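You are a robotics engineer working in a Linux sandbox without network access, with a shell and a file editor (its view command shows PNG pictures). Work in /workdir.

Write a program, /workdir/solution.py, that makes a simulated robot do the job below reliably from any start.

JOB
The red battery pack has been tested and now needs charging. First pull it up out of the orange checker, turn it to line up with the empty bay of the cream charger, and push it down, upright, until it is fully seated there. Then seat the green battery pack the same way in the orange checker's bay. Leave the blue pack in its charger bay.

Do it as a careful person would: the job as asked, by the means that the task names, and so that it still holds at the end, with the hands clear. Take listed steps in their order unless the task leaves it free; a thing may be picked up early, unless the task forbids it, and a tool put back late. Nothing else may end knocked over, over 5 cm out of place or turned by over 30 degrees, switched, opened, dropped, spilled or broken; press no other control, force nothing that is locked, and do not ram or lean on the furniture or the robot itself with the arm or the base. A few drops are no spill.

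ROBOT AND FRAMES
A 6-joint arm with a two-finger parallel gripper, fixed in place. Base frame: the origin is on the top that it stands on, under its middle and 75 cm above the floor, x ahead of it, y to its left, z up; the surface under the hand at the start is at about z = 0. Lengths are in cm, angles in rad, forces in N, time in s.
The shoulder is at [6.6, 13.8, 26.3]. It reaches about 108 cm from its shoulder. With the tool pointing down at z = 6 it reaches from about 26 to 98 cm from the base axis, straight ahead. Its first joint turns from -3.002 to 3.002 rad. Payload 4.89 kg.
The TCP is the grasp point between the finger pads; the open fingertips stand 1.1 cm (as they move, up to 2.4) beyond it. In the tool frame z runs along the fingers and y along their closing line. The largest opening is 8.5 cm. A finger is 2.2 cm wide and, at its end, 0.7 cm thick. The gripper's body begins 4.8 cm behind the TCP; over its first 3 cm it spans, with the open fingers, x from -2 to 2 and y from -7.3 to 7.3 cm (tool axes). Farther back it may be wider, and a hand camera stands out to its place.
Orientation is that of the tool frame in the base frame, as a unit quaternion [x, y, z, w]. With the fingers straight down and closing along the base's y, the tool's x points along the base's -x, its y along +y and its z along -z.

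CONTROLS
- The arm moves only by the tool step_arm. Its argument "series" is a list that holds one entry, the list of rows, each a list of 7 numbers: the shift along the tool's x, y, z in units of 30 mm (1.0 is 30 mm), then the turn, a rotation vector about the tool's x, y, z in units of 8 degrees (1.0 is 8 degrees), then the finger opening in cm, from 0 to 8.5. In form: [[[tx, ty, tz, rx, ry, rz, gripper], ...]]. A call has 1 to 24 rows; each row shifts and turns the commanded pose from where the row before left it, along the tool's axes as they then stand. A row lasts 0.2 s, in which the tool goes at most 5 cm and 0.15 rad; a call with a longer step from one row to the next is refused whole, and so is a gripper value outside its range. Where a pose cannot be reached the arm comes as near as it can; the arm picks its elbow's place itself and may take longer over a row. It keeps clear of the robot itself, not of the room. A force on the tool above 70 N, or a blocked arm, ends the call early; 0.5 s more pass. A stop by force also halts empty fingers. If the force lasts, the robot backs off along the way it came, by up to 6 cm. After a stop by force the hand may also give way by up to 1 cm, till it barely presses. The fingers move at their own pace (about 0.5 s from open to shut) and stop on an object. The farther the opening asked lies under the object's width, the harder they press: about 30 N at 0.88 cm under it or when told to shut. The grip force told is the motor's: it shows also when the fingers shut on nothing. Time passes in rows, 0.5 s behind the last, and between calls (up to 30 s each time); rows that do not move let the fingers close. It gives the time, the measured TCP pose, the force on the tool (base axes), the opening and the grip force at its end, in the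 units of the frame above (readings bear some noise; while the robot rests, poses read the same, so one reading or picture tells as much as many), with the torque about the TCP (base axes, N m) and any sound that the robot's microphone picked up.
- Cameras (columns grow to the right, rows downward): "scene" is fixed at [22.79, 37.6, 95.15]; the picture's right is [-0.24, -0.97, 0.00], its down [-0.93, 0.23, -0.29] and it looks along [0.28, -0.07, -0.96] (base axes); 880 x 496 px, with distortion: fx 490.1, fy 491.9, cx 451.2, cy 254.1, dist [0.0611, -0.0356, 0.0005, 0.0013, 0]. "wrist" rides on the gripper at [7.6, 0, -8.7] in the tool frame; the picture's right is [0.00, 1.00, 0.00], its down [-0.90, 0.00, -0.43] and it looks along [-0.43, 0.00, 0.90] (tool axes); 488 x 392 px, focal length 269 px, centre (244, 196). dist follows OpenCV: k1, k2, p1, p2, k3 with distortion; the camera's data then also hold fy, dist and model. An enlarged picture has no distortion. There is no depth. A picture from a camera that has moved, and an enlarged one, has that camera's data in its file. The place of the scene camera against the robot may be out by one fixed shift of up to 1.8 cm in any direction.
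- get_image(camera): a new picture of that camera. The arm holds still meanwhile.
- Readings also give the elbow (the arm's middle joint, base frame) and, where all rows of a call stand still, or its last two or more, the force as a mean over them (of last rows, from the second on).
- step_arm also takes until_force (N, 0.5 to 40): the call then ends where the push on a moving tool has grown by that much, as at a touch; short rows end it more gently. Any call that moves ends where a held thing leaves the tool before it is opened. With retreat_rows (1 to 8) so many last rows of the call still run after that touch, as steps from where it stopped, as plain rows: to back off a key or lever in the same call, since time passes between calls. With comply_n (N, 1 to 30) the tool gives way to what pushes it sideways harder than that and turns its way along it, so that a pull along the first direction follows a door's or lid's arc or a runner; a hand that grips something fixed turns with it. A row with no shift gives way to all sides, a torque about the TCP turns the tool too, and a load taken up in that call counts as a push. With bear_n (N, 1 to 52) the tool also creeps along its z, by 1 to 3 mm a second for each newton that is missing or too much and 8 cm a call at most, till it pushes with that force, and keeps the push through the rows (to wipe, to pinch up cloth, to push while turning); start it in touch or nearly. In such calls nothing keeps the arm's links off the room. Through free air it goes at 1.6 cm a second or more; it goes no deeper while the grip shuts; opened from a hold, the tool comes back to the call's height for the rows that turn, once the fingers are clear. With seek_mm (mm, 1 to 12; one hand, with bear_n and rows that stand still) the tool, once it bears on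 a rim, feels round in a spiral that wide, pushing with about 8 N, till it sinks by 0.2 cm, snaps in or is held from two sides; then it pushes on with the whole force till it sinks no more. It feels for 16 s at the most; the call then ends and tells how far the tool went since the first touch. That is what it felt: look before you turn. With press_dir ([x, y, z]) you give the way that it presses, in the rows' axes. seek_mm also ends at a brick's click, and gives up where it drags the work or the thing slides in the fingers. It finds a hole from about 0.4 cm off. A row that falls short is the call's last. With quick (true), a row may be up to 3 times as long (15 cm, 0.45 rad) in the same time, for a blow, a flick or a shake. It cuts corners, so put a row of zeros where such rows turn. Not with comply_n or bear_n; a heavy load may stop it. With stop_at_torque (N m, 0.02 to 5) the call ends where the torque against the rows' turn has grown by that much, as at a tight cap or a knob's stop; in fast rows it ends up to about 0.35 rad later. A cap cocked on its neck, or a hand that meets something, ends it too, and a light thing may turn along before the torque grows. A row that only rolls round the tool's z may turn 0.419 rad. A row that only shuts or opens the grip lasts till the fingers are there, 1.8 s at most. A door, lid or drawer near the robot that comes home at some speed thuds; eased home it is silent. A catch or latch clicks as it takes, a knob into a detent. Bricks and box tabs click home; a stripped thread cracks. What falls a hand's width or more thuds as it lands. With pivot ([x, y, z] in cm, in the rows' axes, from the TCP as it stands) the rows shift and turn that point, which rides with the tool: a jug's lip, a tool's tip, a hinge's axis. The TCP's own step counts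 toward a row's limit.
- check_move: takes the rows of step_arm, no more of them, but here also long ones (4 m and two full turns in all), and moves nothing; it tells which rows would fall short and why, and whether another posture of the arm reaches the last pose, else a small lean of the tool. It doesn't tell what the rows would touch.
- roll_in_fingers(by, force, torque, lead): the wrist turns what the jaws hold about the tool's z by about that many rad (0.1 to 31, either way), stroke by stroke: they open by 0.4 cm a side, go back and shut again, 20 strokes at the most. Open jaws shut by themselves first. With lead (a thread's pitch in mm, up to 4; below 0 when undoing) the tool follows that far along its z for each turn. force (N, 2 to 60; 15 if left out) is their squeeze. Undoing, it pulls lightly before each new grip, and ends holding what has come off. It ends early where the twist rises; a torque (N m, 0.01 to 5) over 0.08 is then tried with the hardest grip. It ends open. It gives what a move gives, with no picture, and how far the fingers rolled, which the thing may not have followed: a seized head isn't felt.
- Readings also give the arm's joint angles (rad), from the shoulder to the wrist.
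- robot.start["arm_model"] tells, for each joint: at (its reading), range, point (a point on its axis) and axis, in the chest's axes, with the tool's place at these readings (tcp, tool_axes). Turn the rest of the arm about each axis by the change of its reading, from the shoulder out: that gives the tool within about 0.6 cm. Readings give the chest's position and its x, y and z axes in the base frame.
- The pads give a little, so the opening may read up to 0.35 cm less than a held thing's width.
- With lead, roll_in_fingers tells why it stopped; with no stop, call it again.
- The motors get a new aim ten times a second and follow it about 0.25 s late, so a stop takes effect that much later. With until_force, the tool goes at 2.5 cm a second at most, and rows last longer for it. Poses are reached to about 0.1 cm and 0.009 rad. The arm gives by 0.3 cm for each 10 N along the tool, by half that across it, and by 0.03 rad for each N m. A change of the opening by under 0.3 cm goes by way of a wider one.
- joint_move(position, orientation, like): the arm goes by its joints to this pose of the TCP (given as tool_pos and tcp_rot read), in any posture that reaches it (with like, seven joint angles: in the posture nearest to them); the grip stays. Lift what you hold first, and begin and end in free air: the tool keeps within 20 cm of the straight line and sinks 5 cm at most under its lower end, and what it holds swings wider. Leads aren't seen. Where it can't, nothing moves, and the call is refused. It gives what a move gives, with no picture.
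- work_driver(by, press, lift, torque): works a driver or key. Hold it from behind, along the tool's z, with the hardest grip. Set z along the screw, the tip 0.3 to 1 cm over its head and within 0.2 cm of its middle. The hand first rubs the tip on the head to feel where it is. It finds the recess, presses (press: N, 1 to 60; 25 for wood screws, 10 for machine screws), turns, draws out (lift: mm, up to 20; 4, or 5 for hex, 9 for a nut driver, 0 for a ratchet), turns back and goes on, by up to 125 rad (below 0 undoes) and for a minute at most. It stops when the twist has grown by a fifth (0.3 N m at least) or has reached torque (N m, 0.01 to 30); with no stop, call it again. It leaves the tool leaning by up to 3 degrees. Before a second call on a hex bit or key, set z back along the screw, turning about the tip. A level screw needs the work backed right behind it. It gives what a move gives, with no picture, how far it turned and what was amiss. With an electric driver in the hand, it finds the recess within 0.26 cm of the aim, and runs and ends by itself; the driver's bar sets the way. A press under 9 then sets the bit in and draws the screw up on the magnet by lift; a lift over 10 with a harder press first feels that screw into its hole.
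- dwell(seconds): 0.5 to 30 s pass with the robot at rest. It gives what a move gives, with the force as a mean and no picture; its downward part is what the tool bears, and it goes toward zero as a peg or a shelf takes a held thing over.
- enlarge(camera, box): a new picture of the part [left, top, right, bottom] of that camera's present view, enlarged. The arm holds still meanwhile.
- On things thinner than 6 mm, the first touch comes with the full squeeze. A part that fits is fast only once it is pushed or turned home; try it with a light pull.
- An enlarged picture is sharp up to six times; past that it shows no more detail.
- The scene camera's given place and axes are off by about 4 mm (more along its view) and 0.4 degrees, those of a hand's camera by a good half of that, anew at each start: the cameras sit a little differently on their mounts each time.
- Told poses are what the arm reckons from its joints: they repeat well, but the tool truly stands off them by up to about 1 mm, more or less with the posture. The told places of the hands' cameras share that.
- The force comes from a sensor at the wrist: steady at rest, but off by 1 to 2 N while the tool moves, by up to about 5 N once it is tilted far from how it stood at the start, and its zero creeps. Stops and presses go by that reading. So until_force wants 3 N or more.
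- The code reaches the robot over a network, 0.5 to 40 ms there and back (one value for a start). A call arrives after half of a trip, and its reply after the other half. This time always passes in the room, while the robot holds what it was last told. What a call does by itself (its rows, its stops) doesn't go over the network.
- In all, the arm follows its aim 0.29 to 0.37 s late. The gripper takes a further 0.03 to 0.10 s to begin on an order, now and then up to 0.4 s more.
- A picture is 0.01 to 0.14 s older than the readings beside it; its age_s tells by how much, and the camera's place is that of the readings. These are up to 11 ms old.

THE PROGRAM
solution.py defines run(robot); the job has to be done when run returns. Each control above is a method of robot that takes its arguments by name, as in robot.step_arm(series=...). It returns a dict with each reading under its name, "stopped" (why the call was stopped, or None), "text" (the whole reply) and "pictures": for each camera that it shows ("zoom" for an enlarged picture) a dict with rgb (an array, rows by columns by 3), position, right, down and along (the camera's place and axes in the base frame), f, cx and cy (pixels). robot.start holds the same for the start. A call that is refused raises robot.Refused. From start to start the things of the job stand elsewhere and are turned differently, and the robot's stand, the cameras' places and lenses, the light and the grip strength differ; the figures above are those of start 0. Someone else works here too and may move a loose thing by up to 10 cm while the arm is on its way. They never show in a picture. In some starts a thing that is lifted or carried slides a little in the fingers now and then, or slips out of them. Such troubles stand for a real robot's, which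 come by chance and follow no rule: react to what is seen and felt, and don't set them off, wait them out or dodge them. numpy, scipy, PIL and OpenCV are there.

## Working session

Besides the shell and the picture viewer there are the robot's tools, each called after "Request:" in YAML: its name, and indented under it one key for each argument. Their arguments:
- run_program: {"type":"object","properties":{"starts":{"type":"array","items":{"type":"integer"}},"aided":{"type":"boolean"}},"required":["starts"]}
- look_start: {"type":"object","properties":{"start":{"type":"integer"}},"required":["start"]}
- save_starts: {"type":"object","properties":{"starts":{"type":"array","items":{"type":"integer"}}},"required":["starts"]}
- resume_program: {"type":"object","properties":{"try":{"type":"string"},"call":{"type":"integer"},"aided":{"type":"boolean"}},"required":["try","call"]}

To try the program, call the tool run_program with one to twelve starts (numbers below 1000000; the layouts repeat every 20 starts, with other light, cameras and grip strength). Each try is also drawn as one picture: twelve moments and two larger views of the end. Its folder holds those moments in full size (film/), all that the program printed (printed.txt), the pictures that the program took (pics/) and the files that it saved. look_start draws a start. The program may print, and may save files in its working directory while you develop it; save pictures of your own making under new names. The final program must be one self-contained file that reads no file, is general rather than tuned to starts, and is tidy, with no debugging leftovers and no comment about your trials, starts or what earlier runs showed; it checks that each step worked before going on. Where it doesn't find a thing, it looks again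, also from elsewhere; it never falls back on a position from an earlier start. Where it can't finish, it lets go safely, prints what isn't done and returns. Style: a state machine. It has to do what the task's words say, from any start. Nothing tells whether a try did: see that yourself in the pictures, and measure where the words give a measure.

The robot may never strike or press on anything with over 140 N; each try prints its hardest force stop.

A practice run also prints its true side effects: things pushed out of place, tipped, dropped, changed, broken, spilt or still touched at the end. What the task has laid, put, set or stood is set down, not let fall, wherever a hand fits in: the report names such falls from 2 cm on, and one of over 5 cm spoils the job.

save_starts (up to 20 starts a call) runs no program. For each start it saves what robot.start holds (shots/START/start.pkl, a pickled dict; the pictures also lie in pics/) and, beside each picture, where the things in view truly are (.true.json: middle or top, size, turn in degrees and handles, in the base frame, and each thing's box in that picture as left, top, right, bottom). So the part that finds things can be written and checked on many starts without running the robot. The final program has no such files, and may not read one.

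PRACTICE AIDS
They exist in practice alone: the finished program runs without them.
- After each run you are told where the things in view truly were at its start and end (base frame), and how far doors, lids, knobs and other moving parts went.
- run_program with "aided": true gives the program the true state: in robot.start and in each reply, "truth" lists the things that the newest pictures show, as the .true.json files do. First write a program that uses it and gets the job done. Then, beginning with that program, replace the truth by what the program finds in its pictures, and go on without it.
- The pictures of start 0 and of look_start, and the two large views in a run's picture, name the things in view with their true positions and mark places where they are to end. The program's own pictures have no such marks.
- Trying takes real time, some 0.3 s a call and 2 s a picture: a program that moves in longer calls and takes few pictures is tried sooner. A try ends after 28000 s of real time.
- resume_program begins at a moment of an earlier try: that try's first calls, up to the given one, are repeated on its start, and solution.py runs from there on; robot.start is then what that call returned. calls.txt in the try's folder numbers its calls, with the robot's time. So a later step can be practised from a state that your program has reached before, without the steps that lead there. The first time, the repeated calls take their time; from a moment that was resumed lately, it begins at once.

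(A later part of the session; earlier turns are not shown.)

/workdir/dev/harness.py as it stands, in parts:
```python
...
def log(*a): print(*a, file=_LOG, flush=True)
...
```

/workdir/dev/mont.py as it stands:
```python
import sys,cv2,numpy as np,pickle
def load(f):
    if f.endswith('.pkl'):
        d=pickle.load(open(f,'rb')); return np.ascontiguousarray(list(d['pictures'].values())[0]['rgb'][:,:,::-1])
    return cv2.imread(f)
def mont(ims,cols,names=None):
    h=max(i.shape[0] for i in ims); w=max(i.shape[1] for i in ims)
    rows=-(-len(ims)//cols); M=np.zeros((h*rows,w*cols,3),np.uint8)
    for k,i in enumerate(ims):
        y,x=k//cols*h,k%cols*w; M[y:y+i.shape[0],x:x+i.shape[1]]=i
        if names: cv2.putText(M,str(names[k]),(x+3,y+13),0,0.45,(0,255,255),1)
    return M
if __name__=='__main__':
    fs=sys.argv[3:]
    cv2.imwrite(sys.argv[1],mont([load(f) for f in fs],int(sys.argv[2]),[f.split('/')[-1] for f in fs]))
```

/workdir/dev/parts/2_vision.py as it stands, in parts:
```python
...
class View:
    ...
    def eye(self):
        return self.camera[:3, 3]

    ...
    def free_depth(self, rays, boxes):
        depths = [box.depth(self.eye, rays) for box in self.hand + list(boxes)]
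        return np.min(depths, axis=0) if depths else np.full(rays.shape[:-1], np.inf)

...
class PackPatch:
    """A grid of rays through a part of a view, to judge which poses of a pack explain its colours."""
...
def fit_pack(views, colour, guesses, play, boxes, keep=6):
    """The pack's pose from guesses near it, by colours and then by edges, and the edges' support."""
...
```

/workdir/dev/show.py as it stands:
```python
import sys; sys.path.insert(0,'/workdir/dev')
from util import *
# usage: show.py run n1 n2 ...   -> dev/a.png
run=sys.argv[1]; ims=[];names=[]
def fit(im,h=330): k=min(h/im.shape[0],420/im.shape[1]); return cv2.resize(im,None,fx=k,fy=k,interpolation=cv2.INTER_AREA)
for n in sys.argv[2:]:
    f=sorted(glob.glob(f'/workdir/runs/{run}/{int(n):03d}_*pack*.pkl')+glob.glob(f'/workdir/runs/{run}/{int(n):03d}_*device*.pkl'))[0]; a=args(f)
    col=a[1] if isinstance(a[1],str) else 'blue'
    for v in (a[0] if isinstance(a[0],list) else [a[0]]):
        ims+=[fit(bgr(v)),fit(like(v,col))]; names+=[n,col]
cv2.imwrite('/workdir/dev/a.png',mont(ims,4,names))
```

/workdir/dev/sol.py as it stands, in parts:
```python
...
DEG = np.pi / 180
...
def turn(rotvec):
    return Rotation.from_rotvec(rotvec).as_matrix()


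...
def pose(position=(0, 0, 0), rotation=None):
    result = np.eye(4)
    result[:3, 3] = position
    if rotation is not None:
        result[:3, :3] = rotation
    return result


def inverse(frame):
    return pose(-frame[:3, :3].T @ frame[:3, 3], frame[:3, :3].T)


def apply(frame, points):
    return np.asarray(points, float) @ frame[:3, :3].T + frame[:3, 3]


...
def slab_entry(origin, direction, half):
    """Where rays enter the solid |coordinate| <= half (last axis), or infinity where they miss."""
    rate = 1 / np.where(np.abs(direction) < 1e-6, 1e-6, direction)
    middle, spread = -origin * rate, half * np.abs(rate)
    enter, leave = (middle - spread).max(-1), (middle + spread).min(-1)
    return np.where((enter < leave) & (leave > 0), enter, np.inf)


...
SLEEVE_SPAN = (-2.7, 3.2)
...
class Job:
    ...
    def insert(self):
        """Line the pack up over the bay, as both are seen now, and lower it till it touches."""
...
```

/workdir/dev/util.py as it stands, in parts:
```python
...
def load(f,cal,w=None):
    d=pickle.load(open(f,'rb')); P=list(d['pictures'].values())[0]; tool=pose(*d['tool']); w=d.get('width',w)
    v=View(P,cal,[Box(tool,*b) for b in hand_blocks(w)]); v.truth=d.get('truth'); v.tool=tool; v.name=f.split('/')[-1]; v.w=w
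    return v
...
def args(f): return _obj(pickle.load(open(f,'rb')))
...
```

```bash
cd /workdir; cat > dev/brief.py <<'EOF'
import sys,re
# compact log: only what happens while grasping/holding
for run in sys.argv[1:]:
    print('==',run); st=''; out=[]
    for l in open(f'/workdir/runs/{run}/log.txt'):
        l=re.sub(r'\s+',' ',l.strip()).replace('[ ','[').replace(' ]',']')
        if re.fullmatch(r'[A-Z_]+',l): st=l; out.append('\n'+l[:5] if st in('FIND_PACK','LIFT','CARRY','INSERT') else '|'+l[:5]); continue
        if st in('FIND_DEVICES','CALIBRATE','MEASURE_CHARGER','FINAL_CHECK'): continue
        m=re.match(r'step (\d+) (\d+) t ([\d.]+) (\[.*?\]) F (\[.*?\]) w ([\d.-]+) ([\d.-]+)(.*)',l)
        if m:
            if st in('LIFT','CARRY','INSERT','SET_DOWN') or m[8].strip(): out.append(f'#{m[1]}({m[2]}r) w{m[6]} Fz{eval(m[5])[2]}{m[8][11:42]}')
        elif l.startswith('TRUE'):
            t=eval(l[5:]); out.append('T'+' '.join(f'{p}{y:.0f}/{k}'.replace(' ','') for p,y,k in t if not(p[2]==5.2 and k==0)))
        elif l.startswith('plan'): out.append(l[5:-5].replace('plan ','').replace('yaw ','').replace(' tilt ','/'))
        elif l.startswith('fit_pack') or l.startswith('fit_held'):
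            m=re.match(r'\w+ #(\d+) \(<(\[.*?\]) yaw (\S+) tilt (\S+)>, (\S+)\)',l); p=[round(float(x),1) for x in m[2][1:-1].split()]
            out.append(f'f{m[1]}{p}{m[3]}/{m[4]}:{m[5]}'.replace(' ',''))
    print(' '.join(out))
EOF
python3 dev/brief.py 008_start1
```

```text
== 008_start1
|FIND_ |CALIB |MEASU 
FIND_ f20[8.1,74.1,5.2]0/0:0.94 |PLAN #20 bay=True w=2.2 open=4.8 slant=0 at=[0. 0. 2.2] goal=<[28.28 82.04 5.2] -90/0> |GRASP f23[8.1,74.2,5.2]0/0:0.91 f25[8.1,74.2,5.2]0/0:0.85 
LIFT #27(8r) w2.2 Fz-1.2 T[8.0,74.2,7.3]0/0 [3.4,44.8,3.6]-6/0 f28[8.1,74.2,7.3]-0/0:1.00 #29(4r) w2.2 Fz-1.3 T[8.0,74.2,8.6]0/0 [3.4,44.8,3.6]-6/0 f30[8.0,74.2,8.6]-0/0:1.00 
CARRY #31(15r) w2.2 Fz-1.3 T[28.3,75.7,8.6]-90/0 [3.4,44.8,3.6]-6/0 f32[28.3,75.6,8.6]-90/0:1.00 
INSER #33(14r) w2.2 Fz-0.9 T[28.3,82.1,8.6]-90/0 [3.4,44.8,3.6]-6/0 f34[28.3,82.0,8.6]-90/0:0.89 #36(21r) w2.2 Fz0.7 row 17: the force on the tool  T[3.4,44.8,3.6]-6/0 f37[28.3,82.0,5.2]-90/0:0.94 |PRESS |CHECK T[3.4,44.8,3.6]-6/0 f48[28.5,82.1,5.2]-90/1:0.97 
FIND_ f54[3.5,44.7,3.6]-6/0:0.95 |PLAN #54 bay=True w=2.2 open=4.8 slant=0 at=[0. 0. 2.2] goal=<[8.06 74.14 5.2] -0/0> |GRASP f56[3.4,44.7,3.6]-6/0:0.92 f58[3.4,44.8,3.6]-6/0:0.95 
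LIFT #60(12r) w2.2 Fz-1.7 T[3.4,44.7,7.0]-6/0 f61[3.4,44.7,7.0]-6/0:1.00 #62(5r) w2.2 Fz-1.1 T[3.5,44.7,8.7]-6/0 f63[3.5,44.7,8.7]-6/0:0.97 
CARRY #64(20r) w0.0 Fz0.0 row 12: the held thing left th |RECOV 
FIND_ T[0.7,48.2,1.1]-4/90 f73[0.7,48.2,1.1]-5/90:0.99 |PLAN #73 bay=False w=4.0 open=6.6 slant=70 at=[0. 1.68 1.36] goal=<[4.74 48.17 3.6] 0/0> |GRASP f75[0.8,48.2,1.1]-4/90:0.99 T[-6.8,47.1,1.1]-4/90 f77[0.3,51.2,1.1]20/90:0.00 |RECOV 
FIND_ f86[-6.8,47.0,1.1]-4/90:0.99 |PLAN #86 bay=False w=4.0 open=6.6 slant=70 at=[-0. 1.68 1.36] goal=<[3.25 45.03 3.6] 0/0> |GRASP f88[-6.8,47.0,1.1]-4/90:1.00 f90[-6.8,47.0,1.1]-4/90:0.93 
LIFT #92(12r) w4.0 Fz-1.0 T[-6.8,47.1,6.1]-4/90 f93[-6.8,47.1,6.0]-4/90:0.95 
CARRY #94(14r) w4.0 Fz-2.1 T[3.3,45.0,8.6]0/1 f95[3.3,44.9,8.6]-0/0:0.92 |SET_D #96(24r) w4.0 Fz0.3 row 23: the force on the tool  #97(3r) w6.6 Fz-1.1 #98(6r) w6.6 Fz-2.2 #99(3r) w8.52 Fz-1.5 
FIND_ T[3.2,44.9,3.6]0/0 f105[3.2,44.9,3.6]1/0:0.98 |PLAN #105 bay=True w=2.2 open=4.8 slant=0 at=[0. 0. 2.2] goal=<[8.06 74.14 5.2] -0/0> |GRASP f108[3.2,44.9,3.6]0/0:0.92 f110[3.2,44.9,3.6]0/0:0.96 
LIFT #112(11r) w0.0 Fz0.1 row 11: the held thing left th |RECOV 
FIND_ T[3.4,44.9,3.6]0/0 f121[3.4,44.9,3.5]-0/0:0.99 |PLAN #121 bay=True w=2.2 open=4.8 slant=0 at=[0. 0. 2.2] goal=<[8.06 74.14 5.2] -0/0> |GRASP f123[3.4,44.8,3.6]-0/0:0.89 f125[3.4,44.8,3.6]-0/0:0.93 
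LIFT #127(12r) w2.2 Fz-1.3 T[3.5,44.9,6.3]0/1 f128[3.4,44.9,6.3]0/0:0.98 |SET_D #129(18r) w2.2 Fz0.5 row 13: the force on the tool  #130(3r) w4.8 Fz0.1 #131(5r) w4.8 Fz-0.3 #132(3r) w8.52 Fz-0.1 
FIND_ T[3.4,44.9,3.6]0/0 f138[3.5,44.9,3.6]0/0:0.97 |PLAN #138 bay=True w=2.2 open=4.8 slant=0 at=[0. 0. 2.2] goal=<[8.06 74.14 5.2] -0/0> |GRASP f140[3.5,44.9,3.6]-0/0:0.89 f142[3.5,44.9,3.6]0/0:0.92 
LIFT #144(12r) w2.2 Fz-1.5 T[3.4,44.9,8.6]0/0 f145[3.4,44.9,8.6]-0/0:1.00 
CARRY #146(20r) w0.0 Fz0.1 row 7: the held thing left the |RECOV 
FIND_ T[-1.4,47.1,2.0]173/90 f155[-1.4,47.1,2.0]-96/90:0.95 |PLAN #155 bay=False w=2.2 open=4.8 slant=90 at=[1.2 0. 1.] goal=<[4.62 51.09 2.] 31/90> |GRASP f157[-1.4,47.1,2.0]122/90:0.99 f159[-1.4,47.1,2.0]123/90:0.99 
LIFT #161(12r) w2.2 Fz-1.4 T[-1.4,47.1,7.0]68/90 f162[-2.2,47.1,6.6]-8/77:0.45 #163(4r) w2.2 Fz-1.4 T[-1.4,47.1,8.1]61/90 f164[-2.2,47.2,7.7]-8/77:0.44 
CARRY #165(11r) w0.0 Fz0.1 row 8: the held thing left the |RECOV 
FIND_ T[-0.3,47.8,2.0]91/90 f175[-0.3,47.7,2.0]43/90:0.94 |PLAN #175 bay=False w=2.2 open=4.8 slant=90 at=[1.2 0. 1.] goal=<[3.72 41.73 2.] 31/90> |GRASP f178[-0.2,47.7,2.0]49/90:0.99 f180[-0.2,47.7,2.0]49/90:0.96 
LIFT #182(12r) w2.2 Fz-1.1 T[-0.3,47.8,7.0]-80/90 f183[-1.3,47.8,6.6]2/72:0.64 #184(4r) w2.2 Fz-1.0 T[-0.3,47.8,8.4]-58/90 f185[-1.3,47.7,8.1]2/71:0.50 
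CARRY #186(10r) w2.2 Fz-1.2 T[4.1,42.6,7.7]-121/109 f187[3.6,41.7,6.2]-124/91:0.78 |SET_D #188(24r) w2.2 Fz8.5 row 21: the force on the tool  #189(3r) w4.8 Fz0.1 #190(7r) w4.8 Fz-0.5 #191(3r) w8.52 Fz-0.5 
FIND_ T[4.0,42.1,2.0]60/90 f198[4.0,42.1,2.0]47/90:0.93 |PLAN #198 bay=False w=2.2 open=4.8 slant=70 at=[1.13 0. 1.41] goal=<[7.97 38.1 3.6] 60/0> |GRASP f200[4.0,42.1,2.0]79/90:0.99 f202[4.0,42.1,2.0]79/90:0.98 
LIFT #204(12r) w2.2 Fz-0.9 T[4.0,42.1,7.1]-25/90 f205[4.0,42.0,7.0]-20/90:0.97 
CARRY #206(14r) w2.2 Fz-2.3 T[7.9,37.9,8.4]60/4 f207[7.5,37.3,8.7]60/25:0.56 |SET_D #208(24r) w2.2 Fz-0.5 row 24: the force on the tool  #209(3r) w4.8 Fz-1.0 #210(6r) w4.8 Fz-0.5 #211(3r) w8.52 Fz-0.1 
FIND_ T[9.3,40.4,3.6]60/0 f217[9.3,40.4,3.6]60/0:0.99 |PLAN #217 bay=True w=2.2 open=4.8 slant=0 at=[0. 0. 2.2] goal=<[8.06 74.14 5.2] -0/0> |GRASP f219[9.3,40.3,3.6]60/0:0.97 f221[9.3,40.3,3.6]60/0:0.99 
LIFT #223(12r) w2.2 Fz-1.5 T[9.4,40.6,5.1]60/0 f224[9.3,40.4,5.3]60/1:0.75 |SET_D #225(14r) w2.2 Fz0.7 row 8: the force on the tool c #226(3r) w4.84 Fz0.6 #227(4r) w4.84 Fz-0.2 #228(3r) w8.52 Fz0.4 
FIND_ T[9.4,40.6,3.6]60/0 f234[9.4,40.6,3.6]60/0:0.99 |PLAN #234 bay=True w=2.2 open=4.8 slant=0 at=[0. 0. 2.2] goal=<[8.06 74.14 5.2] -0/0> |GRASP f236[9.5,40.5,3.6]60/0:0.98 f238[9.4,40.5,3.6]60/0:0.99 
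LIFT #240(12r) w2.2 Fz-1.2 T[9.5,40.5,8.4]60/0 f241[9.5,40.5,8.4]60/0:0.98 
CARRY #242(23r) w2.2 Fz-0.5 T[14.7,74.1,8.6]0/0 f243[14.7,74.1,8.6]0/0:0.97 
INSER #244(15r) w2.2 Fz-0.9 T[8.1,74.2,8.6]0/0 f245[8.1,74.2,8.6]-1/0:0.97 #247(21r) w2.2 Fz1.0 row 17: the force on the tool  T f248[8.0,74.2,5.3]0/0:0.88 |PRESS |CHECK T f259[8.1,74.2,5.2]0/0:0.87 |FINAL
```

```bash
cd /workdir; python3 dev/brief.py 008_start4 008_start7 | sed -e 's/ w2.2 / /g; s/#[0-9]*([0-9]*r) w[468]\.[5-9][0-9]* Fz[-0-9.]* //g; s/the force on the tool c\?/touch/g; s/the held thing left th.\?/LEFT/g'
```

```text
== 008_start4
|FIND_ |CALIB |MEASU 
FIND_ f20[65.2,54.0,5.2]-45/0:0.95 |PLAN #20 bay=True w=2.2 open=4.8 slant=5 at=[0.1 0. 2.2] goal=<[85.1 45.24 5.2] -135/0> |GRASP f22[65.2,54.0,5.2]-44/0:0.87 f24[65.2,53.9,5.2]-45/0:0.91 
LIFT #26(8r) w2.19 Fz-1.8 T[65.2,53.9,8.6]-45/0 [43.9,47.3,3.6]-77/0 f27[65.2,53.9,8.7]-44/0:1.00 
CARRY #28(15r) w0.0 Fz0.0 row 12: LEFT|RECOV 
FIND_ T[73.7,49.2,1.1]-80/90 [43.9,47.3,3.6]-77/0 f37[73.8,49.2,1.1]-80/90:0.99 |PLAN #37 bay=False w=4.0 open=6.6 slant=90 at=[0. -1.44 1.] goal=<[73.78 43.25 1.1] 170/90> |GRASP f40[73.7,49.3,1.1]-80/90:0.99 f42[73.8,49.2,1.1]-80/90:1.00 
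LIFT #44(12r) w3.99 Fz-1.7 T[73.7,49.2,6.0]-80/90 [43.9,47.3,3.6]-77/0 f45[73.7,49.3,6.0]-80/90:1.00 
CARRY #46(16r) w3.99 Fz-0.8 T[73.7,43.2,5.8]170/83 [43.9,47.3,3.6]-77/0 f47[73.8,43.2,5.8]170/84:1.00 |SET_D #48(24r) w3.99 Fz0.4 row 22: touch 
FIND_ T[73.8,43.2,1.1]170/90 [43.9,47.3,3.6]-77/0 f57[73.8,43.2,1.1]170/90:0.98 |PLAN #57 bay=False w=4.0 open=6.6 slant=70 at=[-0. -1.68 1.36] goal=<[51.81 39.25 3.6] 160/0> |GRASP f59[73.8,43.2,1.1]170/90:1.00 f61[73.8,43.2,1.1]170/90:0.99 
LIFT #63(12r) w3.99 Fz-1.6 T[73.7,43.2,6.0]170/90 [43.9,47.3,3.6]-77/0 f64[73.7,43.3,6.0]170/90:0.97 
CARRY #65(15r) w3.99 Fz0.4 T[51.8,39.2,8.6]160/0 [43.9,47.3,3.6]-77/0 f66[51.6,38.5,10.1]160/26:0.64 |SET_D #67(24r) w3.99 Fz0.1 #68(16r) w3.99 Fz1.5 row 6: touch 
FIND_ T[51.8,38.9,1.1]160/90 [43.9,47.3,3.6]-77/0 f77[51.8,39.0,1.1]160/90:0.99 |PLAN #77 bay=False w=4.0 open=6.6 slant=70 at=[0. -1.68 1.36] goal=<[47.84 32.99 3.6] 140/0> |GRASP f79[51.8,39.0,1.1]160/90:1.00 f81[51.8,39.0,1.1]160/90:0.98 
LIFT #83(12r) w3.99 Fz-1.5 T[51.8,38.9,6.1]160/90 [43.9,47.3,3.6]-77/0 f84[51.9,39.0,6.0]160/90:1.00 
CARRY #85(14r) w3.99 Fz0.7 T[47.9,32.9,8.6]140/0 [43.9,47.3,3.6]-77/0 f86[47.9,32.9,8.6]140/0:0.00 |SET_D #87(24r) w3.99 Fz2.9 row 8: touch 
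FIND_ T[47.8,33.0,3.6]140/0 [43.9,47.3,3.6]-77/0 f96[47.9,33.0,3.6]140/0:0.92 |PLAN #96 bay=True w=2.2 open=4.8 slant=5 at=[0.1 0. 2.2] goal=<[85.1 45.24 5.2] -135/0> |GRASP f98[47.9,33.0,3.6]140/0:0.97 f100[47.9,33.1,3.6]140/0:0.93 
LIFT #102(12r) w2.19 Fz-1.7 T[47.8,33.0,8.6]140/0 [43.9,47.3,3.6]-77/0 f103[47.8,33.1,8.6]140/0:1.00 
CARRY #104(22r) w2.19 Fz-1.1 T[80.4,40.7,8.7]-135/1 [43.9,47.3,3.6]-77/0 f105[80.5,40.8,8.7]-135/1:1.00 
INSER #106(14r) w2.19 Fz-0.8 T[85.1,45.2,8.1]-135/1 [43.9,47.3,3.6]-77/0 f107[85.2,45.3,8.0]-135/1:0.70 #109(19r) w2.19 Fz0.4 row 15: touch T[43.9,47.3,3.6]-77/0 f110[85.2,45.2,5.2]-135/0:1.00 |PRESS |CHECK T[43.9,47.3,3.6]-77/0 
FIND_ f132[85.1,45.3,5.2]-135/1:0.87 |PLAN #132 bay=True w=2.2 open=4.8 slant=5 at=[0.1 -0. 2.2] goal=<[85.12 45.26 5.2] -135/0> |GRASP f134[85.2,45.2,5.2]-135/0:0.86 f136[85.2,45.2,5.2]-137/0:0.88 |PRESS |CHECK T[43.9,47.3,3.6]-77/0 f148[85.2,45.3,5.2]-135/1:0.95 
FIND_ f155[43.9,47.4,3.6]-77/0:0.99 |PLAN #155 bay=True w=2.2 open=4.8 slant=0 at=[0. 0. 2.2] goal=<[65.22 53.96 5.2] -45/0> |GRASP f157[43.9,47.4,3.6]-77/0:0.96 f159[43.9,47.4,3.6]-77/0:0.95 
LIFT #161(12r) w0.0 Fz-0.3 row 11: LEFT|RECOV 
FIND_ f170[43.9,47.4,3.6]-77/0:0.97 |PLAN #170 bay=True w=2.2 open=4.8 slant=0 at=[0. 0. 2.2] goal=<[65.22 53.96 5.2] -45/0> |GRASP f172[43.9,47.4,3.6]-77/0:0.97 f174[43.9,47.3,3.6]-77/0:0.96 
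LIFT #176(12r) w2.19 Fz-2.0 T[43.9,47.3,8.6]-77/0 f177[43.9,47.3,8.6]-77/0:1.00 
CARRY #178(14r) w0.0 Fz-0.7 |RECOV 
FIND_ T[61.0,59.5,3.6]-52/0 f187[61.0,59.5,3.6]-52/0:0.99 |PLAN #187 bay=True w=2.2 open=4.8 slant=0 at=[0. 0. 2.2] goal=<[65.22 53.96 5.2] -45/0> |GRASP f189[61.0,59.5,3.6]-52/0:0.83 f191[61.0,59.5,3.6]-53/0:0.93 
LIFT #193(12r) w0.0 Fz-0.9 row 12: LEFT|RECOV 
FIND_ T[61.0,59.3,3.6]-53/0 f202[61.1,59.4,3.5]-53/0:0.92 |PLAN #202 bay=True w=2.2 open=4.8 slant=0 at=[0. 0. 2.2] goal=<[65.22 53.96 5.2] -45/0> |GRASP f204[61.1,59.3,3.6]-52/0:0.85 f206[61.1,59.3,3.6]-53/0:0.87 
LIFT #208(12r) w2.19 Fz-1.6 T[61.0,59.3,8.6]-53/0 f209[61.1,59.4,8.6]-53/0:0.92 
CARRY #210(3r) w2.19 Fz-1.5 T[60.6,58.5,8.6]-45/0 f211[60.6,58.6,8.6]-45/0:0.97 
INSER #212(15r) w2.19 Fz-1.2 T[65.2,54.0,8.4]-45/1 f213[65.2,54.0,8.4]-45/0:0.89 #215(20r) w2.19 Fz0.3 row 16: touch T f216[65.2,54.0,5.2]-46/0:0.91 |PRESS |CHECK T f227[65.3,54.0,5.2]-46/0:0.86 |FINAL
== 008_start7
|FIND_ |CALIB |MEASU 
FIND_ f20[3.0,79.2,5.2]0/0:0.95 |PLAN #20 bay=True w=2.2 open=4.8 slant=0 at=[0. 0. 2.2] goal=<[23.27 86.99 5.2] -90/0> |GRASP f22[3.0,79.1,5.2]1/0:0.87 f24[3.0,79.1,5.2]1/0:0.84 
LIFT #26(8r) Fz-1.5 T[3.1,79.0,7.4]1/0 [10.7,77.0,3.6]-88/0 f27[3.0,79.0,7.4]1/0:0.88 #28(4r) Fz-1.3 T[3.1,79.0,8.7]1/0 [10.7,77.0,3.6]-88/0 f29[3.1,79.0,8.6]1/0:0.89 
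CARRY #30(15r) Fz-1.0 T[23.2,80.4,8.7]-90/0 [14.7,77.0,1.1]-90/90 f31[23.3,80.4,8.6]-90/0:0.89 
INSER #32(15r) Fz-0.9 T[23.2,87.0,8.7]-90/0 [14.7,77.0,1.1]-90/90 f33[23.3,87.0,8.5]-90/0:0.69 #35(21r) Fz0.7 row 17: touch T[14.7,77.0,1.1]-90/90 f36[23.3,87.1,5.2]-90/1:0.85 |PRESS |CHECK T[14.7,77.0,1.1]-90/90 f47[23.2,87.1,5.2]-90/1:0.83 
FIND_ f55[14.7,77.0,1.1]-90/90:0.96 |PLAN #55 bay=False w=4.0 open=6.6 slant=70 at=[0. -1.68 1.36] goal=<[4.7 59. 3.6] -140/0> |GRASP f57[14.7,77.0,1.1]-90/90:0.92 f59[14.7,76.9,1.1]-90/90:0.96 
LIFT #61(12r) w0.0 Fz0.0 row 12: LEFT|RECOV 
FIND_ T[15.5,77.4,1.1]-76/90 f70[15.5,77.3,1.1]-77/90:0.96 |PLAN #70 bay=False w=4.0 open=6.6 slant=70 at=[-0. -1.68 1.36] goal=<[19.48 73.31 3.6] -120/0> |GRASP f72[15.5,77.3,1.1]-76/90:0.92 f74[15.5,77.2,1.1]-76/90:0.98 
LIFT #76(12r) w4.0 Fz-1.4 T[15.5,77.4,6.1]-76/90 f77[15.5,77.4,6.1]-76/90:0.86 
CARRY #78(15r) w4.0 Fz-2.1 T[19.4,73.3,8.6]-120/0 f79[19.9,73.0,9.9]-120/21:0.37 |SET_D #80(24r) w4.0 Fz-0.7 #81(13r) w4.0 Fz-0.4 row 4: touch 
FIND_ T[18.6,73.9,3.8]-119/21 f90[18.6,73.8,3.8]-119/20:0.91 |PLAN #90 bay=True w=2.2 open=4.8 slant=20 at=[0.41 0. 2.13] goal=<[3.03 79.15 5.2] 0/0> |GRASP f92[18.6,73.9,3.8]-120/20:0.82 T[17.9,76.4,1.1]-125/90 f94[17.1,74.6,3.8]-140/20:0.00 |RECOV 
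FIND_ f103[18.0,76.4,1.1]-125/90:0.93 |PLAN #103 bay=False w=4.0 open=6.6 slant=90 at=[0. -1.44 1.] goal=<[11.96 82.37 1.1] -150/90> |GRASP f106[17.9,76.4,1.1]-125/90:0.99 row 21: touch |RECOV 
FIND_ f116[17.9,76.4,1.1]-125/90:0.92 |PLAN #116 bay=False w=4.0 open=6.6 slant=90 at=[0. -1.44 1.] goal=<[11.95 82.38 1.1] -150/90> |GRASP f119[17.9,76.4,1.1]-125/90:0.97 row 21: touch |RECOV 
FIND_ f130[17.9,76.4,1.1]-125/90:0.90 |PLAN #130 bay=False w=4.0 open=6.6 slant=90 at=[0. -1.44 2.] goal=<[11.93 82.37 1.1] -150/90> |GRASP f132[17.9,76.4,1.1]-125/90:0.98 row 22: touch |RECOV 
FIND_ f142[18.0,76.4,1.1]-125/90:0.92 |PLAN #142 bay=False w=4.0 open=6.6 slant=90 at=[0. -1.44 2.] goal=<[11.96 82.37 1.1] -150/90> |GRASP f145[18.0,76.4,1.1]-125/90:0.98 row 21: touch |RECOV 
FIND_ f156[17.9,76.4,1.1]-125/90:0.90 |PLAN #156 bay=False w=4.0 open=6.6 slant=110 at=[0. -1.68 0.64] goal=<[11.94 82.37 1.1] -150/90> |GRASP f158[17.9,76.4,1.1]-125/90:0.98 f160[17.9,76.3,1.1]-124/90:0.95 
LIFT #162(12r) w4.0 Fz-1.1 T[17.9,76.4,6.1]-125/90 f163[18.0,76.4,6.1]-124/90:0.99 
CARRY #164(7r) w4.0 Fz-0.6 T[12.0,82.4,6.0]-150/90 f165[12.0,82.3,6.0]-150/90:1.00 |SET_D #166(24r) w4.0 Fz0.2 row 22: touch 
FIND_ T[11.7,82.5,1.1]-150/90 f175[11.8,82.4,1.1]-150/90:0.97 |PLAN #175 bay=False w=4.0 open=6.6 slant=70 at=[0. -1.68 1.36] goal=<[3.78 60.44 3.6] -160/0> |GRASP f177[11.8,82.5,1.1]-151/90:1.00 f179[11.7,82.4,1.1]-150/90:0.93 
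LIFT #181(12r) w4.0 Fz-1.9 T[11.7,82.5,6.0]-150/90 f182[11.7,82.5,6.0]-151/90:0.87 
CARRY #183(15r) w4.0 Fz-1.0 T[3.8,60.2,8.6]-160/3 f184[4.1,59.5,9.2]-160/26:0.48 |SET_D #185(24r) w4.0 Fz-0.4 #186(11r) w4.0 Fz1.1 row 5: touch 
FIND_ T[4.2,59.2,1.1]-160/90 f195[4.2,59.2,1.2]-160/90:0.96 |PLAN #195 bay=False w=4.0 open=6.6 slant=70 at=[-0. -1.68 1.36] goal=<[4.19 51.17 3.6] -160/0> |GRASP f197[4.2,59.2,1.1]-160/90:1.00 f199[4.1,59.1,1.1]-160/90:0.96 
LIFT #201(12r) w4.0 Fz-1.4 T[4.1,59.2,6.0]-160/90 f202[4.1,59.2,6.0]-160/90:0.99 
CARRY #203(14r) w4.0 Fz-1.0 T[4.2,51.2,8.6]-160/0 f204[4.6,50.2,9.1]-160/26:0.62 |SET_D #205(24r) w4.0 Fz0.1 #206(12r) w4.0 Fz1.5 row 6: touch 
FIND_ T[4.5,50.2,1.1]-160/90 f215[4.5,50.2,1.1]-160/90:0.97 |PLAN #215 bay=False w=4.0 open=6.6 slant=70 at=[0. -1.68 1.36] goal=<[0.49 56.16 3.6] -160/0> |GRASP f217[4.5,50.2,1.1]-160/90:1.00 f219[4.4,50.1,1.1]-160/90:0.92 
LIFT #221(12r) w4.0 Fz-2.0 T[4.4,50.2,6.0]-160/90 f222[4.5,50.1,6.0]-160/90:0.87 
CARRY #223(14r) w4.0 Fz-0.5 T[0.5,56.2,8.6]-160/0 f224[0.8,55.4,9.2]-160/26:0.66 |SET_D #225(24r) w4.0 Fz0.3 #226(11r) w4.0 Fz1.3 row 5: touch 
FIND_ T[1.0,54.7,1.1]-160/90 f235[1.0,54.7,1.1]-160/90:0.95 |PLAN #235 bay=False w=4.0 open=6.6 slant=70 at=[0. -1.68 1.36] goal=<[5.01 60.66 3.6] -160/0> |GRASP f237[1.0,54.7,1.1]-160/90:1.00 f239[1.0,54.6,1.1]-160/90:0.93 
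LIFT #241(12r) w0.0 Fz-0.4 row 12: LEFT|RECOV 
FIND_ T[0.1,54.2,1.1]-169/90 f250[0.1,54.2,1.1]-169/90:0.97 |PLAN #250 bay=False w=4.0 open=6.6 slant=70 at=[0. -1.68 1.36] goal=<[2.13 60.17 3.6] -160/0> |GRASP f252[0.1,54.2,1.1]-169/90:0.96 f254[0.1,54.1,1.1]-169/90:0.93 
LIFT #256(12r) w4.0 Fz-1.6 T[0.0,54.2,6.1]-169/90 f257[0.1,54.2,6.0]-169/90:0.92 
CARRY #258(14r) w4.0 Fz-0.9 T[2.1,60.2,8.6]-160/0 f259[2.5,59.2,9.0]-160/26:0.59 |SET_D #260(24r) w4.0 Fz0.1 #261(11r) w4.0 Fz1.3 row 6: touch 
FIND_ T[2.3,59.7,1.1]-160/90 f270[2.3,59.6,1.1]-160/90:0.98 |PLAN #270 bay=False w=4.0 open=6.6 slant=70 at=[0. -1.68 1.36] goal=<[2.28 51.62 3.6] -160/0> |GRASP f272[2.3,59.6,1.1]-160/90:1.00 f274[2.2,59.6,1.1]-160/90:0.95 
LIFT #276(12r) w4.0 Fz-1.7 T[2.2,59.6,6.0]-160/90 f277[2.3,59.6,6.0]-160/90:0.91 
CARRY #278(14r) w0.0 Fz-0.2 row 14: LEFT|RECOV 
FIND_ T[4.7,48.9,1.1]-177/90 f287[4.7,48.9,1.1]-177/90:0.96 |PLAN #287 bay=False w=4.0 open=6.6 slant=70 at=[0. -1.68 1.36] goal=<[10.7 48.86 3.6] 180/0> |GRASP f289[4.7,48.9,1.1]-177/90:0.98 f291[4.6,48.9,1.1]-177/90:0.95 
LIFT #293(12r) w0.0 Fz-0.5 row 11: LEFT|RECOV 
FIND_ T[5.2,48.5,1.1]-172/90 f302[5.2,48.5,1.1]-172/90:0.99 |PLAN #302 bay=False w=4.0 open=6.6 slant=70 at=[0. -1.68 1.36] goal=<[11.25 48.51 3.6] 180/0> |GRASP f304[5.3,48.5,1.1]-172/90:1.00 f306[5.2,48.5,1.1]-172/90:0.97 
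LIFT #308(12r) w4.0 Fz-1.3 T[5.2,48.5,6.1]-172/90 f309[5.2,48.5,6.0]-172/90:0.92 
CARRY #310(14r) w4.0 Fz-0.8 T[11.2,48.5,8.5]-180/0 f311[11.2,47.4,8.2]180/14:0.39 |SET_D #312(24r) w4.0 Fz-0.5 #313(7r) w4.0 Fz1.3 row 3: touch 
FIND_ T[11.2,50.4,3.6]-180/0 f322[11.2,50.4,3.6]-180/0:0.90 |PLAN #322 bay=True w=2.2 open=4.8 slant=0 at=[0. 0. 2.2] goal=<[3.03 79.15 5.2] 0/0> |GRASP f324[11.2,50.4,3.6]-180/0:0.82 f326[11.2,50.5,3.6]-180/0:0.89 
LIFT #328(12r) Fz-1.2 T[11.2,50.4,8.6]-180/0 f329[11.2,50.4,8.6]-180/0:0.98 
CARRY #330(24r) Fz-1.4 #331(3r) Fz-1.1 T[9.4,79.1,8.1]0/0 f332[9.5,79.1,8.1]0/0:0.91 
INSER #333(15r) Fz-1.3 T[3.0,79.1,8.7]0/0 f334[3.1,79.1,8.7]-0/0:0.94 #336(21r) Fz0.3 row 16: touch T f337[3.0,79.2,5.2]0/0:0.78 |PRESS |CHECK f348[2.9,79.2,5.2]0/1:0.88 |FINAL
```

```bash
cd /workdir; sed -n 1,17p runs/008_start7/log.txt | cut -c1-200; awk '/^CHECK_SEAT/{n++} n==1' runs/008_start4/log.txt | head -16 | cut -c1-200; grep -A3 "#106\|#119" runs/008_start7/log.txt | cut -c1-200; python3 dev/show.py 008_start7 5 14 204 79 106 163; cp dev/a.png dev/b.png;  python3 dev/show.py 008_start1 162 183 207 95
```

```text
FIND_DEVICES
        TRUE [([3.0, 79.2, 5.2], 0.0, 0), ([10.7, 77.0, 3.6], -88.0, 0)]
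    fit_device #1 (<[ 2.53 76.65  0.  ] yaw -0 tilt 0>, 1.00) 0.0s
    fit_device #1 (<[20.66 90.08  0.  ] yaw -90 tilt 0>, 0.99) 0.0s
CALIBRATE
     step 2 12 t 9.7 [2.55, 76.63, 27.06] F [0.8, -0.1, 0.2] w 8.53 0.0  
    fit_device #4 (<[ 2.97 76.35  0.  ] yaw -0 tilt 0>, 0.97) 0.0s
    spot_packs #5 () 0.0s
     step 6 5 t 11.4 [2.9, 76.31, 12.91] F [0.1, -0.2, 0.2] w 8.53 0.2  
     step 8 14 t 14.8 [2.96, 76.38, 13.1] F [0.6, -0.3, -0.3] w 8.53 0.0  
     step 10 14 t 18.2 [2.98, 76.39, 13.02] F [-0.3, -0.1, 0.0] w 8.53 0.1  
    fit_device #11 (<[ 3.03 76.55  0.  ] yaw 0 tilt 0>, 1.00) 0.7s
MEASURE_CHARGER
     step 12 15 t 22.6 [20.7, 90.08, 14.96] F [-0.3, -0.5, -0.6] w 8.53 0.1  
    fit_device #13 (<[21.16 89.99  0.  ] yaw -90 tilt 0>, 0.91) 0.2s
    spot_packs #14 () 0.0s
FIND_PACK
CHECK_SEAT
     step 115 3 t 199.6 [85.11, 45.18, 11.91] F [0.3, 0.4, -0.5] w 8.52 0.1  
     step 116 4 t 201.1 [82.06, 40.08, 15.04] F [0.5, -0.1, -0.4] w 8.52 0.0  
        TRUE [([85.1, 45.2, 5.2], -135.0, 0), ([43.9, 47.3, 3.6], -77.0, 0)]
    spot_packs #117 ((<[85.11 45.37  5.2 ] yaw 56 tilt 0>, 7.06)) 0.5s
     step 119 14 t 205.0 [79.93, 48.42, 15.02] F [0.4, -0.4, -0.5] w 8.52 0.1  
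    spot_packs #120 ((<[86.52 44.39  3.6 ] yaw -135 tilt 0>, 1.32)) 0.5s
     step 121 14 t 209.0 [88.1, 50.59, 15.04] F [0.0, -0.1, -0.6] w 8.52 0.1  
    spot_packs #122 () 0.0s
FIND_PACK
     step 123 2 t 210.1 [88.24, 50.41, 14.95] F [-0.1, 0.4, 0.1] w 8.52 0.0  
    spot_packs #124 () 0.0s
     step 125 22 t 215.5 [73.06, 38.23, 27.1] F [0.5, -0.1, -0.4] w 8.52 0.0  
    spot_packs #126 ((<[85.44 44.99  5.2 ] yaw -148 tilt 0>, 5.04)) 0.6s
     step 127 6 t 217.9 [80.3, 42.12, 14.93] F [-0.3, -0.1, 0.1] w 8.52 0.2  
    spot_packs #128 ((<[85.33 45.12  5.2 ] yaw 36 tilt 0>, 6.55)) 0.4s
    fit_pack #106 (<[17.94 76.38  1.1 ] yaw -125 tilt 90>, 0.99) 0.2s
     step 107 22 t 176.2 [18.77, 75.82, 3.41] F [0.1, -0.4, -0.2] w 6.6 0.1 stopped in row 21: the force on the tool changed b 
RECOVER
     step 108 3 t 177.4 [18.77, 75.82, 3.43] F [-0.1, -0.6, -0.3] w 6.6 0.0  
--
    fit_pack #119 (<[17.94 76.37  1.1 ] yaw -125 tilt 90>, 0.97) 0.2s
     step 120 23 t 202.5 [18.72, 75.82, 3.43] F [0.3, 0.2, 0.9] w 6.6 0.5 stopped in row 21: the force on the tool changed b 
RECOVER
     step 121 3 t 203.7 [18.73, 75.82, 3.44] F [0.1, -0.1, 0.7] w 6.6 0.1  
```

View /workdir/dev/b.png

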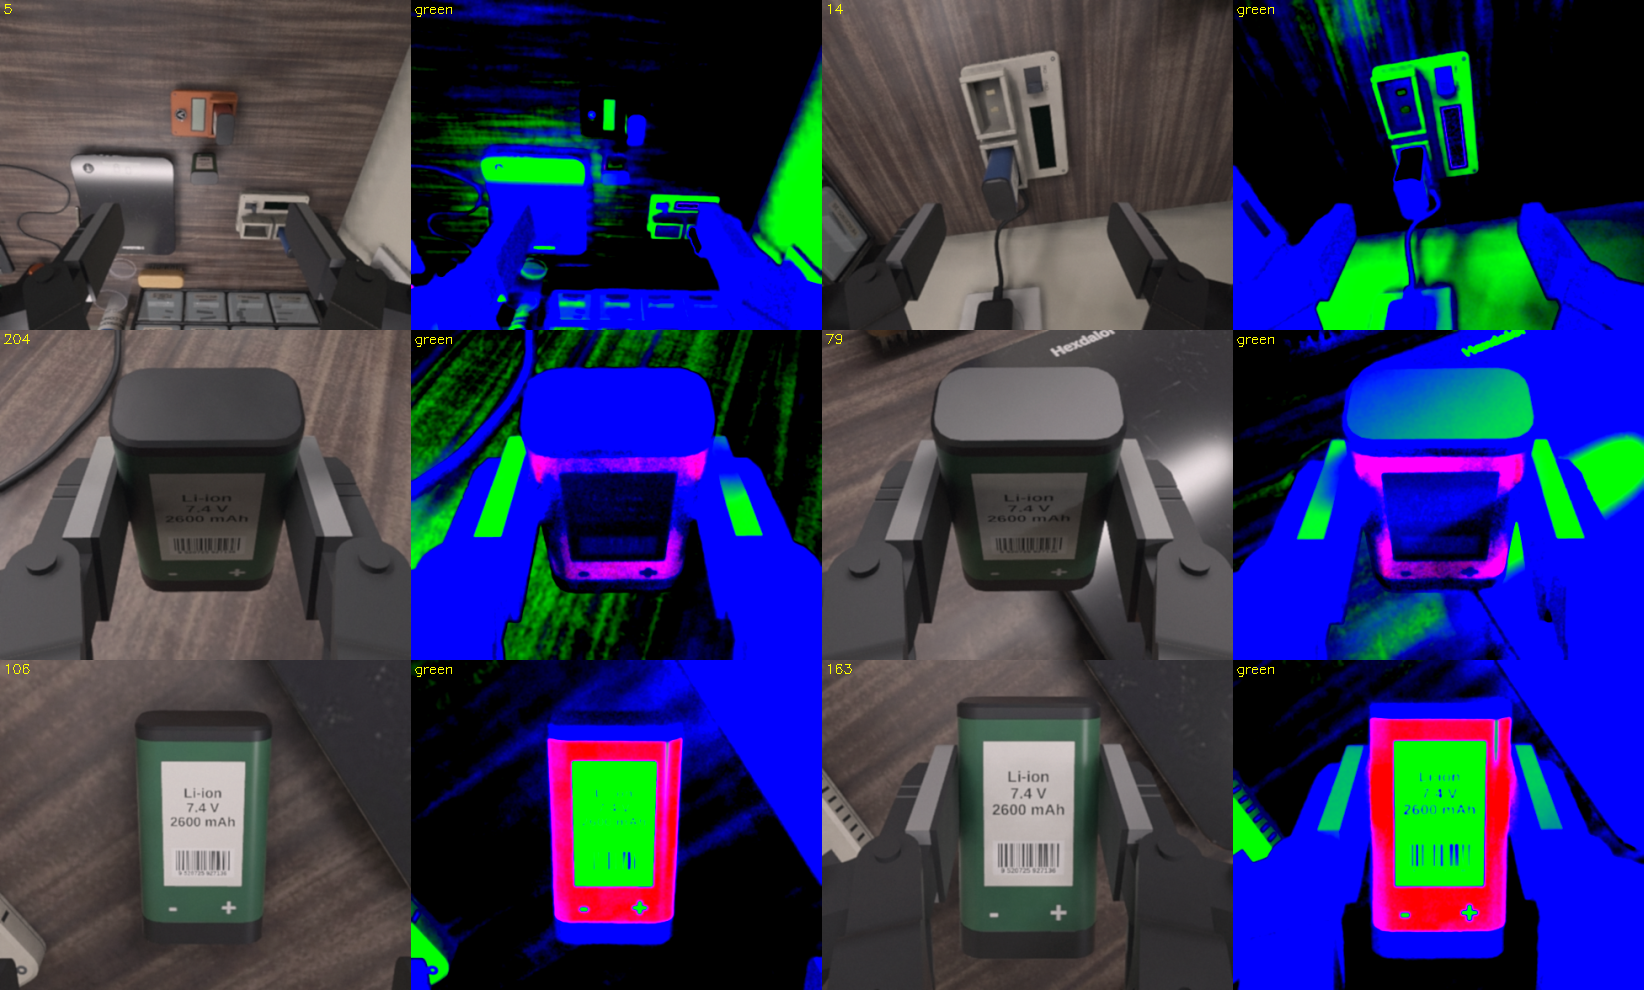

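```bash
cd /workdir; cat > dev/collect.py <<'EOF'
import sys,re; sys.path.insert(0,'/workdir/dev')
from util import *
from multiprocessing import Pool
def regions(v,frame,boxes):
    h,w=v.rgb.shape[:2]; px=np.stack(np.meshgrid(np.arange(w),np.arange(h)),-1).reshape(-1,2)
    rays=v.rays(px); eye=apply(inverse(frame),v.eye); r=rays@frame[:3,:3]
    d=slab_entry(eye@PackPatch.SLABS.T,r@PackPatch.SLABS.T,PackPatch.HALF); hit=d<v.free_depth(rays,boxes)
    x,y,z=(eye+np.where(hit,d,0)[:,None]*r).T
    cap=(z<SLEEVE_SPAN[0])|(z>SLEEVE_SPAN[1]); lab=(y<0)&(abs(x)<1.2)&(z>-1.4)&(z<2.6)
    m=np.where(hit,np.where(cap,3,np.where(lab,2,1)),np.where(np.isfinite(d),9,0)).reshape(h,w).astype(np.uint8)
    return m
def one(run):
    out=[]; fs=sorted(glob.glob(run+'/*_fit_pack.pkl')); sp=sorted(glob.glob(run+'/*_spot_packs.pkl'))
    for f in fs:
        a=args(f)
        if len(a[0])<2: continue
        p,s=fit_pack(*a)
        if s<0.8: continue
        n=int(f.split('/')[-1][:3]); g=[x for x in sp if n-6<int(x.split('/')[-1][:3])<n]
        out+=[(x,a[1],p) for x in g]
    return out
if __name__=='__main__':
    L=sum(Pool(8).map(one,sorted(glob.glob('/workdir/runs/00[78]_*'))),[])
    pickle.dump(L,open('/tmp/labelled.pkl','wb')); print(len(L))
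EOF
nproc; OMP_NUM_THREADS=1 OPENBLAS_NUM_THREADS=1 python3 dev/collect.py; cat > /tmp/a.py <<'EOF'
import sys; sys.path.insert(0,'/workdir/dev')
from collect import *
L=pickle.load(open('/tmp/labelled.pkl','rb')); D={}
L.append(('/workdir/runs/008_start7/005_spot_packs.pkl','green',pose([10.7,77,3.6],turn(-88*DEG*Z))))
rng=np.random.default_rng(0)
items=[(args(f)[0],c,p,args(f)[2]) for f,c,p in L]
for r,ns in (('008_start7',(204,79,224,259)),('008_start4',(66,86)),('008_start1',(95,))):
    for n in ns:
        a=args(f'/workdir/runs/{r}/{n:03d}_fit_held_pack.pkl'); items.append((a[0],a[1],a[2],a[5]))
for v,c,p,b in items:
    m=regions(v,p,b); lg=np.log(cv2.GaussianBlur(v.rgb,(0,0),1.0)+12)
    k=3 if v.f<300 else 11
    for i,n in ((0,'bg'),(1,c),(2,'label'),(3,'cap')):
        e=cv2.erode((m==i).astype(np.uint8),np.ones((k+4*(i==0),)*2,np.uint8))>0; x=lg[e]
        if len(x): D.setdefault(n,[]).append(x[rng.integers(len(x),size=20000 if i==0 else 600)])
D={k:np.vstack(v) for k,v in D.items()}; pickle.dump(D,open('/tmp/cols.pkl','wb'))
ims=[];names=[]
for kind in (0,1):
  for n in ('bg','green','red','label','cap'):
    r,g,b=D[n].T; l=(r+g+b)/3
    H=np.histogram2d(g-b if kind==0 else l,r-g,bins=(120,160),range=((-.4,.8) if kind==0 else (2.6,5.6),(-.6,1.0)))[0]
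    im=cv2.applyColorMap(cv2.resize((np.log1p(H)/np.log1p(H.max())*255).astype(np.uint8)[::-1],None,fx=2,fy=2,interpolation=0),cv2.COLORMAP_INFERNO)
    for t in np.arange(-.6,1,.2): cv2.line(im,(int((t+.6)*200),0),(int((t+.6)*200),240),(200,200,200) if abs(t)<.01 else (70,70,70))
    for y in range(0,240,40): cv2.line(im,(0,y),(320,y),(70,70,70)); cv2.putText(im,f'{(0.8-y/200) if kind==0 else 5.6-y/80:.1f}',(290,y+10),0,.35,(255,255,255))
    ims.append(im); names.append(n)
cv2.imwrite('/workdir/dev/a.png',mont(ims,5,names))
EOF
python3 /tmp/a.py
```

```text
2
152
```

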